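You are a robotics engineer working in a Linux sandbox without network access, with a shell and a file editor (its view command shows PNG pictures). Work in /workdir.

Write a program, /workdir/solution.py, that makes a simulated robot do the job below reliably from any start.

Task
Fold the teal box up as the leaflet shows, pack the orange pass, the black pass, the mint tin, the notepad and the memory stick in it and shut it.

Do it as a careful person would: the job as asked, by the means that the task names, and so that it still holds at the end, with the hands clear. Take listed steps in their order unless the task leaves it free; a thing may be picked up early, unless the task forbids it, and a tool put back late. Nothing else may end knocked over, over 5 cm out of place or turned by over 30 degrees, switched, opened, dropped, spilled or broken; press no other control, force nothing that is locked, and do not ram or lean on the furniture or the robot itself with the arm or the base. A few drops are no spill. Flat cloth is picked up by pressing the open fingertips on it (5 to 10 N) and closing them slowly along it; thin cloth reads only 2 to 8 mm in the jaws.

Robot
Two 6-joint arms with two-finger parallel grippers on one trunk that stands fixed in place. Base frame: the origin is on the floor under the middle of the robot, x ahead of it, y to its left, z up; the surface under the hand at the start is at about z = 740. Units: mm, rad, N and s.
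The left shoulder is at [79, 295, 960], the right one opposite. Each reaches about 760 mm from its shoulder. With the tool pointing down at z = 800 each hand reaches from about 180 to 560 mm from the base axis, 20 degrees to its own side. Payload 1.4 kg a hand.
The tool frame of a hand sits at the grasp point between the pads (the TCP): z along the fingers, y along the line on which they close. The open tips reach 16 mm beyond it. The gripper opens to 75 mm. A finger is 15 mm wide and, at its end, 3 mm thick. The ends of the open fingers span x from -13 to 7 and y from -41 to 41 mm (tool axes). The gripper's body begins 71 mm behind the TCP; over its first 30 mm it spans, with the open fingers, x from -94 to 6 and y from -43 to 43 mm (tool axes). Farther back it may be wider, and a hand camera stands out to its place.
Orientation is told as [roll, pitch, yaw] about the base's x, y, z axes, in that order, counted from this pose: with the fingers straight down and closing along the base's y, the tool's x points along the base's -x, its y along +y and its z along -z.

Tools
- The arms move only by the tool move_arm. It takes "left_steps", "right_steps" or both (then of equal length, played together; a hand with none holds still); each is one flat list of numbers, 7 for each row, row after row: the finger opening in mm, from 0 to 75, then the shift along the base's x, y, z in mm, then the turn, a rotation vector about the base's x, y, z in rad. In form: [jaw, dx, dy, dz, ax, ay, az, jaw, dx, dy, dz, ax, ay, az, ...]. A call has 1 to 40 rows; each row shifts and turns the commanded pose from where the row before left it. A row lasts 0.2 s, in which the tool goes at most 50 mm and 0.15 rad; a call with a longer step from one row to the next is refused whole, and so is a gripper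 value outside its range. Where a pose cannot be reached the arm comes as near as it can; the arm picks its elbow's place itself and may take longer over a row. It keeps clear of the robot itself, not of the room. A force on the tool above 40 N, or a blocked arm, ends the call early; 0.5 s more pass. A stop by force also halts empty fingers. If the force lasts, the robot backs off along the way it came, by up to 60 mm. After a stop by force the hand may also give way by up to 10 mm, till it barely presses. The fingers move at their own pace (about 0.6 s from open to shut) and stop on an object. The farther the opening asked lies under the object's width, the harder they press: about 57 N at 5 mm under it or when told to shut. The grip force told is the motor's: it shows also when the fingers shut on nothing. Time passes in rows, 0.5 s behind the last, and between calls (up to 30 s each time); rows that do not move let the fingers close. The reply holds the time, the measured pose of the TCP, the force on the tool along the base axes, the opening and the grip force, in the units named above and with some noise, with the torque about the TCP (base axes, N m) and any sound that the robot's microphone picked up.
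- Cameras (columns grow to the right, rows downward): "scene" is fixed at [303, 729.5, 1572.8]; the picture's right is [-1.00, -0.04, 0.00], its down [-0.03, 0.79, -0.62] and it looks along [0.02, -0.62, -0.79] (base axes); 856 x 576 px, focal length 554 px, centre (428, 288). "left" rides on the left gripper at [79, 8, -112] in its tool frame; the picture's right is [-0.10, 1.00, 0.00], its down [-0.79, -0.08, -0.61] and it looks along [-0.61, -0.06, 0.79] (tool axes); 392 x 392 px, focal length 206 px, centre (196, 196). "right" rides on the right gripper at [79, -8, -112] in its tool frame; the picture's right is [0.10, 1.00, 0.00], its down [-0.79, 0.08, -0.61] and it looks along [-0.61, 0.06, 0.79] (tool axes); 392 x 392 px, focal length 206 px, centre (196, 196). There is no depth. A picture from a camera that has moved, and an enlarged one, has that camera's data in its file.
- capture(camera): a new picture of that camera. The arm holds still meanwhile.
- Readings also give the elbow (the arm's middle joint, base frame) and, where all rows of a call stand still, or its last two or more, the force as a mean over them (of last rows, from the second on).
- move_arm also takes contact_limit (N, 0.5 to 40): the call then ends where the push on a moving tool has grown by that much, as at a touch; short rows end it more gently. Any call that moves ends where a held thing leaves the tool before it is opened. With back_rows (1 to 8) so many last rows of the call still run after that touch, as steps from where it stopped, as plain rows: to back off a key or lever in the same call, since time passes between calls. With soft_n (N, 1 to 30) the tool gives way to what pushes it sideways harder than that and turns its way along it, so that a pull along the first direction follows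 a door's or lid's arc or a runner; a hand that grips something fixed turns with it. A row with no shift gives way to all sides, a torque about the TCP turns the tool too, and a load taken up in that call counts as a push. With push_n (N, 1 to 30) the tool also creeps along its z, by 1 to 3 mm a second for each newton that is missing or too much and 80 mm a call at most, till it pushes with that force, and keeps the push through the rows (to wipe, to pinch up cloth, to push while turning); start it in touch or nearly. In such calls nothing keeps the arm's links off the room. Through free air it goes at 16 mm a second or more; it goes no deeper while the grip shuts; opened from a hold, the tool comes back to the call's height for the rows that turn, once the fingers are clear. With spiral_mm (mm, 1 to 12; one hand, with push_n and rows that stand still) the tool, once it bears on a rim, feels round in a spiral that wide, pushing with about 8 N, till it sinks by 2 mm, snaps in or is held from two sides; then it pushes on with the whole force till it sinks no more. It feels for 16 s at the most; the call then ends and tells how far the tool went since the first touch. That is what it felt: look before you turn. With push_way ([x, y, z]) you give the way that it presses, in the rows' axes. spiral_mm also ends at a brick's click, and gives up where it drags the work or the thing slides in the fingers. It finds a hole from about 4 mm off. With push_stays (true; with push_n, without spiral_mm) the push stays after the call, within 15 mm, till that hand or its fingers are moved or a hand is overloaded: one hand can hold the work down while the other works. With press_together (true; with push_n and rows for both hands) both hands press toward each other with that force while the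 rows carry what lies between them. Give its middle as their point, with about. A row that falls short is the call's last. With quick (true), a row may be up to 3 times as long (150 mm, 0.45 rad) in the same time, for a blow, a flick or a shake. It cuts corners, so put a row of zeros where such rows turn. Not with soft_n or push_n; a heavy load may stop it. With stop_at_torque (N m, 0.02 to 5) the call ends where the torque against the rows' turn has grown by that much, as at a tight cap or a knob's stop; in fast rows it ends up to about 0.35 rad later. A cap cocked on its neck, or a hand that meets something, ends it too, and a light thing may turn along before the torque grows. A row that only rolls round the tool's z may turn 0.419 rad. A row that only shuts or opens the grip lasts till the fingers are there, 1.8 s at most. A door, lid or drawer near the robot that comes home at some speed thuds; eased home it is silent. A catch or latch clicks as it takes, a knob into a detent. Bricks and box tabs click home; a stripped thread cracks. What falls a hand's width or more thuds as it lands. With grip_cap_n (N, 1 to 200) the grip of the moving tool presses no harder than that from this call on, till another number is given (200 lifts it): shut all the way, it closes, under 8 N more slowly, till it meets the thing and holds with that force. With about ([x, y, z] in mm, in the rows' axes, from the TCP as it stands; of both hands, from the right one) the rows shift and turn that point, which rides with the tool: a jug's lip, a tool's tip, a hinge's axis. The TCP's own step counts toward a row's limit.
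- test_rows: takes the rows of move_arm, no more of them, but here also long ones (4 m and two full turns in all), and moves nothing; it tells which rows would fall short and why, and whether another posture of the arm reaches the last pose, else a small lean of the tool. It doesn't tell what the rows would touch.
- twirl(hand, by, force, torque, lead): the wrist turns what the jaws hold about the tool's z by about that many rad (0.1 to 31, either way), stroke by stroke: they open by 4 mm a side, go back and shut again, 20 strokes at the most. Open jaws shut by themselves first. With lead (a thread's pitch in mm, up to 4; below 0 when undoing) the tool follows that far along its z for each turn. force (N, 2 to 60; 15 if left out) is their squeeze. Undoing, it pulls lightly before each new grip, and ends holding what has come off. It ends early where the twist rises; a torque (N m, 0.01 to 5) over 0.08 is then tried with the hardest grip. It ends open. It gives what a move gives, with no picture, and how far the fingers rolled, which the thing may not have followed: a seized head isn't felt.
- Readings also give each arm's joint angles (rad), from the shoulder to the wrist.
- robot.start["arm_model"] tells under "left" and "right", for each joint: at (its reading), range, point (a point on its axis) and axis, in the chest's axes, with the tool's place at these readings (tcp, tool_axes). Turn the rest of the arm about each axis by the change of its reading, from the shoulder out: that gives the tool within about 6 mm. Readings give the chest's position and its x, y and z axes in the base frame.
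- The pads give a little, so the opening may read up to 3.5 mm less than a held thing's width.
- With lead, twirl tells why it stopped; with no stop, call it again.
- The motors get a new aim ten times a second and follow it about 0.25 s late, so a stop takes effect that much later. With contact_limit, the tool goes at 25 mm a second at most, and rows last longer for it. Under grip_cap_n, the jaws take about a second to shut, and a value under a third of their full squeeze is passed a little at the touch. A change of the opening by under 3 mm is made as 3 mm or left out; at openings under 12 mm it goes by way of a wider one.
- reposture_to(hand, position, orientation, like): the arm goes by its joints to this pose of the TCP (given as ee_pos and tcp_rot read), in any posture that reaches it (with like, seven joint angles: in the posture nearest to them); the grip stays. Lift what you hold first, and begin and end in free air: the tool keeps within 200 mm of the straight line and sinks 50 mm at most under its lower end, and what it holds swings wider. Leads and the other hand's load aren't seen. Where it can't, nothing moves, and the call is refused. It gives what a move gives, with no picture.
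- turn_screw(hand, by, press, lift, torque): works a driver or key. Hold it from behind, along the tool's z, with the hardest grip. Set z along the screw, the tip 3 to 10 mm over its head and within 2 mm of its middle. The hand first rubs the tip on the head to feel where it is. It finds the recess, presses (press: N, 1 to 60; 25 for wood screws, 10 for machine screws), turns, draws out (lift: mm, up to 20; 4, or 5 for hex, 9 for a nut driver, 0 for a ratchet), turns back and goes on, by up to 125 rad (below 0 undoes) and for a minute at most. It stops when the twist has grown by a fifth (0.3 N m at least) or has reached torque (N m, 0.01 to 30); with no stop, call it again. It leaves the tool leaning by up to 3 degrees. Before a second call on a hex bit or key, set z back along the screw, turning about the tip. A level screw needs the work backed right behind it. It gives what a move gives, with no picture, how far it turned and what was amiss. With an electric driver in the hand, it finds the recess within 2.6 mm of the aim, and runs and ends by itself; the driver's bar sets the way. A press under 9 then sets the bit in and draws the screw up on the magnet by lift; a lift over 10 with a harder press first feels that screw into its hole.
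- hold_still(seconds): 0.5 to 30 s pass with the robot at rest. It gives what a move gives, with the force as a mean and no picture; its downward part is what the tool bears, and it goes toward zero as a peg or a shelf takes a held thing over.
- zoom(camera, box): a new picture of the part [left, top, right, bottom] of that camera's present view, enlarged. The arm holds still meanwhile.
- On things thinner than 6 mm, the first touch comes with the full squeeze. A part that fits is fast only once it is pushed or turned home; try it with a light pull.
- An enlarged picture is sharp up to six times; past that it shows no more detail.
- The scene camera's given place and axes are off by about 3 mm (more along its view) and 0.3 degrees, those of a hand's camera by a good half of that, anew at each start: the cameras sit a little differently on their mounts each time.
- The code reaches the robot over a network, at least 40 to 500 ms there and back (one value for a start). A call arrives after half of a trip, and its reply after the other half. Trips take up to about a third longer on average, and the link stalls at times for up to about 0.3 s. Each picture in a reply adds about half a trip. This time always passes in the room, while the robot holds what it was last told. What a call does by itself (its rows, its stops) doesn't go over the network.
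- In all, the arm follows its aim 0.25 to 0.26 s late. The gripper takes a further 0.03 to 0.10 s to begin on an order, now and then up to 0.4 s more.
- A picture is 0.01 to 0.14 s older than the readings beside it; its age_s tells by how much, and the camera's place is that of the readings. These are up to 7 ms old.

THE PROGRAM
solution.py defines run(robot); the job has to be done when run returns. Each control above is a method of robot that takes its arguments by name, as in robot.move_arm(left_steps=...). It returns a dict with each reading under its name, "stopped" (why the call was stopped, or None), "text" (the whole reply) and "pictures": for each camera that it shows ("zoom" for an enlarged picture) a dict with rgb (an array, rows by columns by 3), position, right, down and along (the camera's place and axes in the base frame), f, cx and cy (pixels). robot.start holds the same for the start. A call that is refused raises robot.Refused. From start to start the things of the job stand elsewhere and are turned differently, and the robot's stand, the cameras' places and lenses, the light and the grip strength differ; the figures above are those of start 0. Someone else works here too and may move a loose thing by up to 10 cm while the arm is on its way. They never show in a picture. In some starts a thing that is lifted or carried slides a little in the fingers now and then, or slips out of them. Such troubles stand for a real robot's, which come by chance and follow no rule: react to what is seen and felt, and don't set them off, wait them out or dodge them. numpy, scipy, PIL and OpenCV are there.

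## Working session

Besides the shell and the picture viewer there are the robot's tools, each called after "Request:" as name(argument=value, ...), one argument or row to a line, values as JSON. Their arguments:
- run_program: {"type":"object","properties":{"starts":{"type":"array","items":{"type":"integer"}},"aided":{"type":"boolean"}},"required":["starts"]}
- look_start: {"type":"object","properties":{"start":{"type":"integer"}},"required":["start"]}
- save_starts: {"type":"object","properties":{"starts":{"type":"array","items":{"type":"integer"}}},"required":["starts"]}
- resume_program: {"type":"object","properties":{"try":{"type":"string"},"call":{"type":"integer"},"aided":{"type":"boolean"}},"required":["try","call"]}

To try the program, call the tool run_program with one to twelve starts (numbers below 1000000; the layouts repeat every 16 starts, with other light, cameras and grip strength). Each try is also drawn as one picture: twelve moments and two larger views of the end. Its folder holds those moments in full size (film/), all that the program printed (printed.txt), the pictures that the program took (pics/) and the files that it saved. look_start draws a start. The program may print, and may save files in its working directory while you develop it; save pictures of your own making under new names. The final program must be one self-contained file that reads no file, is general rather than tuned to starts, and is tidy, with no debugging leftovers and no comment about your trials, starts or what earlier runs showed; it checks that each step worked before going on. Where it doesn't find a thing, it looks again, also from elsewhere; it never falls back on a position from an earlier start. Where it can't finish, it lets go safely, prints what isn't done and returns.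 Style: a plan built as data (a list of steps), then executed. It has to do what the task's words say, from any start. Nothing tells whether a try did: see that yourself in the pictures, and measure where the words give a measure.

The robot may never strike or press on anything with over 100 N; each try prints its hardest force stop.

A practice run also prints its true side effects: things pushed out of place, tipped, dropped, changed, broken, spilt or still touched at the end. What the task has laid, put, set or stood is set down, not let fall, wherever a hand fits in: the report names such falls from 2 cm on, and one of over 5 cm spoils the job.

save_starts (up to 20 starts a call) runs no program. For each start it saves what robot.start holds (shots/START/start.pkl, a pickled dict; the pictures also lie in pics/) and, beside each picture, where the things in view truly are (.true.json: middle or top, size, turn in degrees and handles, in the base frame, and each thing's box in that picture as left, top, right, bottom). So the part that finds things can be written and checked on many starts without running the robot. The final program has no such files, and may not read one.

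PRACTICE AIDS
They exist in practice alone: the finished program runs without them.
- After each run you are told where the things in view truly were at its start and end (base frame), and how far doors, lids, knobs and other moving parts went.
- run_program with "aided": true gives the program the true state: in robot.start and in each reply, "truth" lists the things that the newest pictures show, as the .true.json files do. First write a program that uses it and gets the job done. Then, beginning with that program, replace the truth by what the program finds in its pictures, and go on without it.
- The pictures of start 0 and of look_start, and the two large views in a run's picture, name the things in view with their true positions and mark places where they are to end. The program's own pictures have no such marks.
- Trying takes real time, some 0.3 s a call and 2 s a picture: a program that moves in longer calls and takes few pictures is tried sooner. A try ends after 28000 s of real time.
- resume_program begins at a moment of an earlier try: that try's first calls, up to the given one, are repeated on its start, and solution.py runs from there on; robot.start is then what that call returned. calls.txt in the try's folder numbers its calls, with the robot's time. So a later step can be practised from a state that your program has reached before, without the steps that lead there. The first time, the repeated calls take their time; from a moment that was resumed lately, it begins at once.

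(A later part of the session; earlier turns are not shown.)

```bash
cd /workdir/dev; python3 final.py; cd /workdir; wc solution.py; df -h /workdir | tail -1; ls; diff <(cat solution_127.py) solution.py | head -400
```

```text
undefined {'trouble'}
unused ['_', '__init__', 'run']
attrs only stored []
2432 lines; longest 171
  2431  15853 126843 solution.py
/dev/vda        252G   74G  8.2G  91% /
__pycache__
dev
dev_089
dev_091
dev_101
dev_102
dev_104
dev_105
dev_107
dev_108
dev_115
dev_120
dev_122
dev_127
dev_mid
dev_old
pics
runs
shots
solution.py
solution_102.py
solution_107.py
solution_109.py
solution_116.py
solution_120.py
solution_122.py
solution_127.py
start0
458a459
> LID_RANGES = {("back wall", "lid"): (0, 184), "back wall": (0, 92), "lid": (-10, 94)}
494a496,498
>     def middle(self, name):
>         return self.corners()[NAMES.index(name)].mean(0)
> 
1029a1034,1039
> def search_afar(box, views, ranges):
>     """The states that look most like the pictures if the box has been pushed away."""
>     seeds = [varied(box, np.r_[x, y, yaw, np.zeros(14)]) for x, y, yaw in grid(range(-150, 151, 30), range(-150, 151, 30), (-20, 0, 20))]
>     return [search(seed, views, ranges) for seed in sorted(seeds, key=lambda seed: likeness(seed, views))[-3:]]
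> 
> 
1385,1387d1394
<         loose = [name for names in ranges for name in np.atleast_1d(names)]
<         fast = {"back wall", "lid", *["front wall"] * int(box.angles["front wall"] < 3)} - set(loose) | set(LATCHED if box.latched else ())
<         spread = np.r_[25, 25, 8, [0.2 if name in fast else 25 if name in loose else 1.5 if abs(box.angles[name]) < 3 else 3 for name in NAMES[1:]]]
1391c1398
<             found, covariance, corrections, sought, seen = fit(search(box, views, ranges), box, spread, views)
---
>             found, covariance, corrections, sought, seen = make_out(box, views, ranges)
1393c1400
<             lost = seen.sum() < max(40, 0.5 * sought.sum())
---
>             lost = poor(sought, seen)
1397,1398c1404
<             panel = "floor" if lost else np.atleast_1d(unsure[0])[-1]
<             target = found.corners()[NAMES.index(panel)].mean(0)
---
>             target = found.middle("floor" if lost else np.atleast_1d(unsure[0])[-1])
1407a1414,1437
> def make_out(box, views, ranges):
>     """The fit near the expected state of the box or, where that is poor, a much better one farther off."""
>     near = fit(search(box, views, ranges), box, leeway(box, ranges), views)
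>     if not poor(*near[3:]):
>         return near
>     back = box.angles["back wall"]
>     drops, loose = ((0, 8, 16), ["back wall"]) if 25 < back < 70 else ((0,), [])
>     states = [state for drop in drops for state in search_afar(box.folded({"back wall": back - drop}), views, ranges)]
>     fits = [fit(state, state, leeway(box, [*ranges, *loose]), views) for state in states]
>     far = max(fits, key=lambda found: found[4].sum())
>     return far if far[4].sum() > 1.4 * near[4].sum() and not poor(*far[3:]) else near
> 
> 
> def leeway(box, ranges):
>     """How far the box's place, its yaw and its angles may be from those expected."""
>     loose = [name for names in ranges for name in np.atleast_1d(names)]
>     fast = {"back wall", "lid", *["front wall"] * int(box.angles["front wall"] < 3)} - set(loose) | set(LATCHED if box.latched else ())
>     return np.r_[25, 25, 8, [0.2 if name in fast else 25 if name in loose else 1.5 if abs(box.angles[name]) < 3 else 3 for name in NAMES[1:]]]
> 
> 
> def poor(sought, seen):
>     return seen.sum() < max(40, 0.5 * sought.sum())
> 
> 
1890c1920
<     tries, squeezes = 20, (12, 15, 9, 18)
---
>     tries, squeezes = 20, (12, 15, 18)
1911a1942,1949
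>         if self.enough - self.lack(job.room) < fingers.angle + 3:
>             job.failed += job.chosen
> 
>     def check(self, job, expected):
>         if not expected:
>             middle = job.room.box.middle(self.name)
>             job.eyes.visit(nearer(middle), middle, 210)
>         super().check(job, expected)
1924c1962
<             if arm.squeeze > 4 or not flat:
---
>             if arm.squeeze > 9 or not flat:
2198a2237,2259
> class Nudge(Step):
>     """One hand taps a wing of the raised lid inward, so that it clears the box's side."""
>     ranges, tries, slack, tapped = LID_RANGES, 3, 1, False
> 
>     def lack(self, room):
>         return float(not self.tapped)
> 
>     def ways(self, box, room):
>         strokes = []
>         for yaw, lean, along in grid(range(0, 360, 45), [(0, 0)] + grid((18, 34, 50), range(0, 360, 30)), (-25, 25)):
>             push = pushing(box.folded({self.name: 86}), self.name, self.peak, tool(yaw, *lean), (28, along), 2)
>             far, first = (push[0].clear(-back * push[0].way) for back in (36, 16))
>             strokes.append(Stroke(0, [self.name], lean[0] / 200, (yaw, *lean, along), come=[far.clear(40 * UP), first], push=push))
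>         return Ways(strokes), None
> 
>     def do(self, job):
>         (work,) = job.approach(self)
>         job.hands.follow(work.hand, work.come + work.push)
>         job.hands.follow(work.hand, work.come[::-1])
>         self.tapped = True
>         self.check(job, {})
> 
> 
2202,2203c2263
<     ranges = {("back wall", "lid"): (0, 184), "back wall": (0, 92), "lid": (-10, 94)}
<     names, tries = ("back wall", "lid"), 4
---
>     names, ranges, tries = ("back wall", "lid"), LID_RANGES, 5
2211c2271
<         steps, behind, palm = (lid_path(box), 50, ()) if lid < 12 else (bent, 130, ("palm",))
---
>         steps, behind, palm = (lid_path(box), 50, ()) if lid < 27 else (bent, 130, ("palm",))
2233c2293,2296
<         tucked = hands.lag(work.hand)[2] > -18 and self.tuck(job, work, hold)
---
>         job.room.box = job.room.box.folded({"back wall": 90, "lid": 57})
>         job.eyes.see({"lid": (30, 66)}, visits=0)
>         caught = job.room.box.angles["lid"] < 45 or hands.lag(work.hand)[2] < -18
>         tucked = not caught and self.tuck(job, work, hold)
2240a2304,2305
>         if caught:
>             execute(job, [Nudge(wing.name, peak=112) for wing in WINGS])
2248,2249d2312
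<         job.room.box = job.room.box.folded({"back wall": 90, "lid": 57})
<         job.eyes.see({"lid": (48, 66)}, visits=0)
2270c2333
<     result, ranges, tries, slack, pressed = {}, Shut.ranges, 3, 60, False
---
>     result, ranges, tries, slack, pressed = {}, LID_RANGES, 3, 60, False
```

```bash
cd /workdir; cp -r dev dev_137; cp solution.py solution_137.py; sed -n 1790,1990p solution.py
```

```text
            from_box = min(box.distances(points).min() for box in boxes)
            if min(others, from_box) > least and frame[0, 3] >= max(room.edge + 40, 260) and room.span[0] <= frame[1, 3] <= room.span[1]:
                spots.append((frame, (max(130 - from_box, 0) + max(50 - others, 0) + max(stretch(frame) - 490, 0)) / 150 + abs(frame[0, 3] - 400) / 700))
        return sorted(spots, key=lambda spot: spot[1])[:5]

    def free_spots(self, name, boxes):
        """Frames on the table to which a thing may be carried, each with a dislike."""
        now = self.room.things[name]
        arm = self.hands.arm[nearer(now[:3, 3])]
        places = grid(range(270, 565, 25), arm.side * np.arange(max(np.multiply(self.room.span, arm.side)), 150, -35))
        spots = []
        for turn in (0, -0.6, 0.6, np.pi / 2):
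            frames = [flat_pose(*place, yaw_of(now) + turn + np.radians(bearing(arm, place) - bearing(arm, now[:, 3]))) for place in places]
            spots += [(frame, dislike + abs(turn) / 5) for frame, dislike in self.suited(name, [f for f in frames if stretch(f) < 520], boxes, 20)]
        return spots

    def bring(self, name, boxes=None):
        """Puts a thing where it is easy to take, clear of the box; one that no hand can grip is drawn along the table."""
        hands, room, frame = self.hands, self.room, self.room.things[name]
        boxes = boxes or [room.box.folded({"back wall": 0, "lid": 0})]
        if not self.carry(name, self.free_spots(name, boxes)) and frame[2, 3] == TABLE:
            goals = self.suited(name, [pose(80 * rot(turn * UP)[:, 0]) @ frame for turn in np.radians(range(0, 360, 30))], boxes, 8)[:3]
            heading = bearing(hands.arm[nearer(frame[:3, 3])], frame[:, 3])
            for work in hands.best(drags(room.box, name, frame, heading, goals).shun(self.failed), None, np.eye(4))[1] if goals else ():
                hands.only({work.hand: work.come[0].pose}, {work.hand: 0})
                top, end = work.press
                hands.follow(work.hand, top.landing() + [end] + end.lifting() + [end.hover()])
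                room.things[name] = pose(gap(top.pose, end.pose)[:3] * (1, 1, 0)) @ frame
                self.eyes.inspect(name)
                self.failed += [work.how] * int(distance(frame, room.things[name], 0) < 25)

    def carry(self, name, goals):
        """Carries a thing to one of some frames. Tells whether a hand had room for that."""
        hands, room, eyes = self.hands, self.room, self.eyes
        packed = {other: frame for other, frame in room.things.items() if frame[2, 3] > TABLE and other != name}
        ways = carries(room.box, name, room.things[name], goals, packed.items()) if goals else None
        strokes = hands.best(ways, None, np.eye(4), packed)[1] if ways else []
        if not strokes:
            return False
        (work,) = strokes
        hand, arm, (_, goal) = work.hand, hands.arm[work.hand], work.how
        take, up = self.pick(name, work)
        width, lay, over, other = arm.width, work.lay[0], work.over[0], hands.arm[OTHER[hand]]
        load = put(inv(take.pose), footprint(name, room.things[name]))
        path = hands.route(hand, up.pose, over.pose, width, balls(other, other.goal, 75)[0], load, [name])[1]
        if self.body.move({hand: [up._replace(pace=8)] + [Point(step, pace=25) for step in path] + [over]}):
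            self.body.anchor(hand)
            lay, over, goal = take, up, room.things[name]
        elif goal[2, 3] > TABLE:
            planned = room.box.frame
            eyes.see(visits=0)
            goal, lay = room.box.frame @ inv(planned) @ goal, lay.placed(eyes.move_for(hand, planned))
        hands.follow(hand, [over, lay.clear(24 * UP, 10)])
        arm.trim[:2] += np.clip(hands.lag(hand)[:2], -4, 4)
        hands.follow(hand, [lay.clear(9 * UP, 6), lay._replace(pace=3), lay])
        if arm.width < width - 9:
            raise Trouble(f"the {name} slipped out")
        room.things[name] = goal
        room.laid.add(name)
        lay = lay.clear(-UP * min(hands.lag(hand)[2] + 1, 0))
        hands.follow(hand, [lay] + [lay._replace(jaw=arm.width + 8)] * 4)
        hands.follow(hand, [lay.clear(20 * UP, 6), over, over.hover(95)._replace(jaw=75)])
        view = eyes.take(hand)
        for other in packed:
            eyes.spot(other, view)
        if not eyes.spot(name, view):
            eyes.inspect(name)
        return True

    def pick(self, name, work):
        """Grips a thing after a last look at it. Gives the point of the grip, and one above it."""
        hands, room, (width, _) = self.hands, self.room, work.how
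        planned = room.things[name]
        hands.only({work.hand: work.come[0].pose}, {work.hand: 75})
        likeness = self.eyes.spot(name, self.eyes.take(work.hand), 0.5)
        seen = min((room.things[name] @ pose(r=rot(half * UP)) for half in (0, np.pi)), key=lambda frame: distance(frame, planned))
        stayed = distance(seen, planned, 50) < 15
        if likeness < 0.8:
            # A poor match can only confirm the place; failing that, it takes two close looks that agree.
            stayed = likeness and distance(seen, planned, 0) < 10 or distance(self.doubted, planned, 0) < 10
            seen = self.doubted = room.things[name] = planned
        if not stayed:
            raise Trouble(f"the {name} may have moved")
        take, up = (point.placed(seen @ inv(planned)) for point in work.take + work.come)
        wide = min(width + (10 if seen[2, 3] > TABLE else 24), 75)
        room.laid.discard(name)
        hands.follow(work.hand, [point._replace(jaw=wide) for point in (up, up, take.clear(22 * UP), take.clear(FREE, 4), take.clear(FREE))])
        hands.follow(work.hand, [take.clear(FREE)._replace(jaw=0)] * 7, grip_cap_n=10)
        held = hands.arm[work.hand].width
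        on_its_side = name in TIPPY and abs(held - SIZES[name][2]) < 2
        if abs(held - width) > 7 and not on_its_side:
            raise Trouble(f"the {name} isn't gripped as meant")
        return take, up if seen[2, 3] > TABLE else take.hover(36)


# ---------------------------------------------------------------- the steps

@dataclass
class Step:
    """Something to do to a part of the box, or to a thing. Ahead counts the later steps that the box's place should suit too."""
    name: str
    peak: float = 0
    enough: float = 0
    ahead: int = 0
    tries, slack = 6, 6

    @property
    def names(self):
        return FRONT[1:] if self.name == "wall top" else (self.name,)

    @property
    def result(self):
        return dict.fromkeys(self.names, (rest_after(self.peak) + 4) / len(self.names))

    @property
    def ranges(self):
        return {self.names: (0, rest_after(self.peak) + 16)}

    def lack(self, room):
        """By how much the step falls short of being done."""
        return self.enough - sum(room.box.angles[name] for name in self.names)

    def check(self, job, expected):
        job.room.box = job.room.box.folded(expected)
        angles = job.room.box.angles
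        job.eyes.see({names: limits for names, limits in self.ranges.items() if angles.get(names, 0) < limits[1] + 30})


class Fold(Step):
    """One hand lifts a short panel by its edge, stroke by stroke, and then bends it over."""
    tries, squeezes = 20, (12, 15, 18)

    def ways(self, box, room):
        strokes, flat = [], box.folded(dict.fromkeys(self.names, 0))
        straight = [y for x, y in PANELS[self.names[-1]][3] if x == LENGTH[self.names[-1]]]
        for how in grid((-90, 90), (-20, -12, 0, 12, 20), (-26, -13, 0, 13, 26) if self.name == "wall top" else (-40, -20, 0, 20, 40)):
            fingers = Straddle(flat, self.name, *how)
            jaw = fingers.length + 14
            land = fingers.land(6, jaw)[-1]
            bend = fingers.rocking(14, jaw)[2:5:2] + [fingers.pry(14, jaw - 4)[-1], fingers.over(12, 120)]
            bend += [fingers.over(44, 125), fingers.over(44, self.peak)] * (self.peak > 120)
            if min(straight) + 10 < fingers.along < max(straight) - 10:
                strokes.append(Stroke(jaw, [PANELS[self.name][0], *self.names], abs(fingers.lean) / 40 + abs(fingers.along) / 1000, how,
                                      come=[land.hover(80)], bend=[land] + bend))
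        return Ways(strokes), None

    def do(self, job):
        (work,) = job.approach(self)
        fingers = Straddle(Box(work.move @ HOME, job.room.box.angles), self.name, *work.how)
        rest = (self.lift if fingers.angle < 52 else self.bend)(job.hands, job.hands.arm[work.hand], fingers)
        job.hands.follow(work.hand, [Point(job.hands.arm[work.hand].goal).hover(70)] + work.come)
        self.check(job, dict.fromkeys(self.names, max(rest, fingers.angle) / len(self.names)))
        if self.enough - self.lack(job.room) < fingers.angle + 3:
            job.failed += job.chosen

    def check(self, job, expected):
        if not expected:
            middle = job.room.box.middle(self.name)
            job.eyes.visit(nearer(middle), middle, 210)
        super().check(job, expected)

    def lift(self, hands, arm, fingers):
        back, flat = 14, fingers.angle < 8
        width = back + fingers.span
        *down, met = fingers.meet(back, width)
        hands.follow(arm.hand, down)
        shift = (NUDGE - hands.trace(arm.hand, met, 2)) * met.way
        arm.trim, fingers.box = np.zeros(6), Box(pose(shift) @ fingers.box.frame, fingers.box.angles)
        self.squeezes = self.squeezes[1:] + self.squeezes[:1]
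        for less in (0, 3.2, 6.4):
            stand = fingers.point(back, -3.5 if flat else -1, width - less, press=24 if flat else 21, thrust=3)
            hands.follow(arm.hand, [stand] + [stand._replace(jaw=stand.jaw - 3.2)] * 2, grip_cap_n=self.squeezes[-1] if flat else 15)
            if arm.squeeze > 9 or not flat:
                break
        for _ in range(0 if flat else 5):
            if back + 0.6 * fingers.length < arm.width < width + 1:
                width = arm.width - 2
                hands.follow(arm.hand, fingers.rocking(back, arm.width))
        upright = arm.width <= back + 0.74 * fingers.length
        if upright:
            hands.follow(arm.hand, [fingers.point(back, -1, width, thrust=2, squeeze=5) for width in np.arange(arm.width, back + 3, -4)])
        hands.follow(arm.hand, fingers.pry(back, arm.width, 24 if flat else 19))
        if arm.squeeze > 3:
            hands.body.wait(5)
        hands.follow(arm.hand, fingers.release(back, 27, arm.width, min(back + fingers.span + 13, 75)))
        return rest_after(112 if upright else fingers.angle + 35)

    def bend(self, hands, arm, fingers):
        back = min(46, 66 - fingers.span)
        closing = [fingers.point(back, 0, width, squeeze=1) for width in np.arange(70, back + 2, -5)]
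        over = [fingers.over(back, angle) for angle in np.arange(self.peak, 89, -6)]
        hands.follow(arm.hand, fingers.land(back, 75) + closing + over[::-1] + over[:1] * 2, grip_cap_n=18)
        hands.body.wait(9)
        hands.follow(arm.hand, over[1::2] + fingers.release(back, 0, back + 2, 75))
        self.peak = min(self.peak + 3, 172)
        return rest_after(self.peak)


class Push(Step):
    """One hand pushes an ear or a raised side far over and keeps it there a while; the other holds the box."""
```

```bash
cd /workdir; sed -n 2230,2432p solution.py; du -sh runs; ls runs | wc -l
```

```text
        room = job.room
        job.eyes.inspect(self.name)
        frames = [room.box.frame @ pose((aside, 0, 0)) for aside in range(-6, 7, 2)]
        if not job.carry(self.name, self.goals(max(frames, key=lambda frame: spare(frame) - distance(frame, room.box.frame) / 3))):
            job.bring(self.name)


class Nudge(Step):
    """One hand taps a wing of the raised lid inward, so that it clears the box's side."""
    ranges, tries, slack, tapped = LID_RANGES, 3, 1, False

    def lack(self, room):
        return float(not self.tapped)

    def ways(self, box, room):
        strokes = []
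        for yaw, lean, along in grid(range(0, 360, 45), [(0, 0)] + grid((18, 34, 50), range(0, 360, 30)), (-25, 25)):
            push = pushing(box.folded({self.name: 86}), self.name, self.peak, tool(yaw, *lean), (28, along), 2)
            far, first = (push[0].clear(-back * push[0].way) for back in (36, 16))
            strokes.append(Stroke(0, [self.name], lean[0] / 200, (yaw, *lean, along), come=[far.clear(40 * UP), first], push=push))
        return Ways(strokes), None

    def do(self, job):
        (work,) = job.approach(self)
        job.hands.follow(work.hand, work.come + work.push)
        job.hands.follow(work.hand, work.come[::-1])
        self.tapped = True
        self.check(job, {})


class Shut(Step):
    """One hand pushes the back wall up and the lid over; the other holds the front wall, then tucks the flap in behind it."""
    result = dict.fromkeys((*LID, "left back ear", "right back ear"), 91)
    names, ranges, tries = ("back wall", "lid"), LID_RANGES, 5

    def ways(self, box, room):
        return Ways(list(self.swings(box))), Ways(list(self.tucks(box)))

    def swings(self, box):
        back, lid = box.angles["back wall"], box.angles["lid"]
        bent = [(back, lid, 145), (max(back, 70), lid, 145), (92, 58, 145), (91, 58, 110)]
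        steps, behind, palm = (lid_path(box), 50, ()) if lid < 27 else (bent, 130, ("palm",))
        for dislike, how, point, come, swing in lid_pushes(box, steps + [(90, 57, 60)], behind):
            shut = [point(90, angle, 60)._replace(pace=3) for angle in (65, 67, 72, 76, 81, 86, 91)]
            yield Stroke(0, LID + palm, dislike, how, come=come, swing=swing, lower=shut[:5], shut=shut[5:])

    def tucks(self, box):
        front = box.creases["front wall"]
        # the fingertips' place before the front wall and their height, their push, their pace
        path = ((16, 70, 0, 10), (26, 109, 0, 10), (5, 107, 0, 6), (-16.5, 90, 3.5, 6), (-15, 75, 3, 3), (-13.5, 64, 3, 3),
                (-12, 61, 2, 2.5), (8, 66.5, 0, 4), (58, 98, 0, 15))
        for how in grid((-90, 90), (-18, 0, 18), (-45, 0, 45)):
            yaw, tilt, along = how
            r = leaning(front, yaw, -47, tilt)
            press = Point(tiptoe(put(front, (-3.6, along, 55.5)), r), -15 * UP, 8, box)
            points = [Point(at(put(front, (out, along, height)), r), -force * front[:3, 0], pace, box) for out, height, force, pace in path]
            yield Stroke(0, (*FRONT, "left front ear", "right front ear"), abs(tilt) / 100 + abs(along) / 500, how,
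                         come=[press.hover(100)], rise=points[:2], tuck=points[2:7], leave=points[7:], press=[press])

    def do(self, job):
        work, hold = job.take_hold(self)
        hands = job.hands
        hands.follow(work.hand, work.swing)
        job.room.box = job.room.box.folded({"back wall": 90, "lid": 57})
        job.eyes.see({"lid": (30, 66)}, visits=0)
        caught = job.room.box.angles["lid"] < 45 or hands.lag(work.hand)[2] < -18
        tucked = not caught and self.tuck(job, work, hold)
        hands.follow(hold.hand, hold.leave)
        if tucked:
            hands.follow(work.hand, work.shut + [work.shut[-1]._replace(push=-10 * UP)] * 2)
            job.body.wait(12)
            hands.relax(work.hand, work.shut[-1].lifting())
        hands.relax(work.hand, [point.clear(FREE) for point in (work.come + work.swing)[::-1]])
        self.check(job, self.result if tucked else {"back wall": 35, "lid": 30})
        if caught:
            execute(job, [Nudge(wing.name, peak=112) for wing in WINGS])

    def tuck(self, job, work, hold):
        """Brings the lid down while a finger pushes the flap in, the farther the longer it stands on the wall. Tells if it went in."""
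        def sunk():
            return hands.lag(work.hand)[2] > max(-6, hands.lag(hold.hand)[2] - 12)

        hands, arm = job.hands, job.hands.arm[work.hand]
        plate, late = job.room.box.poses["lid"], np.radians(np.clip(56.5 - job.room.box.angles["lid"], -5, 3))
        work.lower, work.shut = ([point.placed(pose(113 * late * plate[:3, 2])) for point in part] for part in (work.lower, work.shut))
        hands.follow(hold.hand, [hold.press[0].clear(3 * UP)] + hold.rise)
        for lid, flap in zip(work.lower, hold.tuck):
            hands.together({work.hand: [lid], hold.hand: [flap]})
            if hands.lag(work.hand)[2] < -1 and lid.box.angles["lid"] < 74:
                arm.trim[2] = max(arm.trim[2] + hands.lag(work.hand)[2] - 1, -12)
                hands.follow(work.hand, [lid])
        for more in range(4, 29, 4):
            if not sunk():
                hands.together({work.hand: [work.lower[2]], hold.hand: [flap.placed(pose(more * unit(flap.push)))] * 2})
                hands.follow(work.hand, [lid])
        if sunk():
            return True
        hands.relax(work.hand, work.swing[-1:])
        return False


class PressHome(Step):
    """One hand presses the shut lid straight down and, if the box hangs over the table's edge, draws it on by the lid."""
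    result, ranges, tries, slack, pressed = {}, LID_RANGES, 3, 60, False

    def overhang(self, room):
        return room.edge - room.box.corners()[..., 0].min() - self.enough

    def lack(self, room):
        return max(self.overhang(room), not self.pressed)

    def ways(self, box, room):
        away, overhang, height = room.box.frame[0, :3], self.overhang(room), LENGTH["back wall"]
        if overhang <= 0:
            return presses("lid", grid((-40, 0, 40), [0]), [box], 9, 0, height), None
        after = Box(box.frame @ pose(min(overhang + 30, 120) * away), box.angles)
        return presses("lid", [reach * away[:2] for reach in (40, 60)], [box, after], 9, 5, height), None

    def do(self, job):
        (work,) = job.approach(self)
        start, end = work.press[0], work.press[-1]
        job.hands.follow(work.hand, work.come + start.landing() + [end, end._replace(push=start.push)])
        job.hands.follow(work.hand, end.lifting() + [end.hover(120)])
        self.pressed = True
        self.check(job, self.result)


PACKING = [
    Pack("orange pass", place=(-55, -21), yaw=0),
    Pack("black pass", place=(55, -21), yaw=0),
    Pack("mint tin", place=(-37, 56), yaw=0),
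    Pack("notepad", place=(39, 56), yaw=0),
    Pack("memory stick", place=(0, -10), yaw=90),
]
EARS = [
    Push("left front ear", peak=142, enough=74, ahead=1),
    Push("left back ear", peak=158, enough=87),
    Push("right front ear", peak=137, enough=74, ahead=1),
    Push("right back ear", peak=158, enough=87),
]
WINGS = [
    Fold("right lid wing", peak=157, enough=87),
    Fold("left lid wing", peak=161, enough=87),
]
# A step that comes a second time is looked at afresh, and done again only if it has come undone.
PLAN = [
    *[Fetch(step.name) for step in PACKING],
    Fold("right side", peak=112, enough=50, ahead=1),
    Push("right side", peak=155, enough=86),
    Fold("left side", peak=112, enough=50, ahead=1),
    Push("left side", peak=155, enough=86),
    *EARS,
    Fold("wall top", peak=112, enough=48, ahead=6),
    *EARS,
    RaiseFront("front wall", peak=80, enough=25),
    RollIn("front wall", enough=265),
    *WINGS,
    Fold("lid flap", peak=133, enough=72),
    *WINGS,
    RaiseBack("back wall", peak=58, enough=8, ahead=12),
    StandBack("back wall", enough=28),
    *PACKING,
    *PACKING,
    Shut("lid", enough=174),
    PressHome("lid", enough=12),
    Shut("lid", enough=170),
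]


def run(robot):
    job, plan = Job(robot), copy.deepcopy(PLAN)
    try:
        job.eyes.survey()
        execute(job, plan)
    except Exception as trouble:
        print(f"Not done: {', '.join(f'{type(step).__name__} {step.name}' for step in plan)}; {trouble}.")
        job.hands.retreat()


def execute(job, plan):
    """Takes the steps off the plan as they get done."""
    while plan:
        step = plan[0]
        job.content, job.failed = 0.55, []
        job.ahead = [coming for coming in plan[1:1 + step.ahead] if coming not in job.done]
        doubtful = step in job.done
        for _ in range(step.tries):
            try:
                if doubtful:
                    step.check(job, {})
                if step.lack(job.room) <= 0:
                    break
                doubtful = False
                step.do(job)
            except Trouble:
                doubtful = True
                job.failed += job.chosen
                job.hands.retreat()
        if step.lack(job.room) > step.slack:
            raise Trouble(f"the {step.name} doesn't stay as it should")
        job.done.append(plan.pop(0))
    job.hands.only()
72G	runs
385
```

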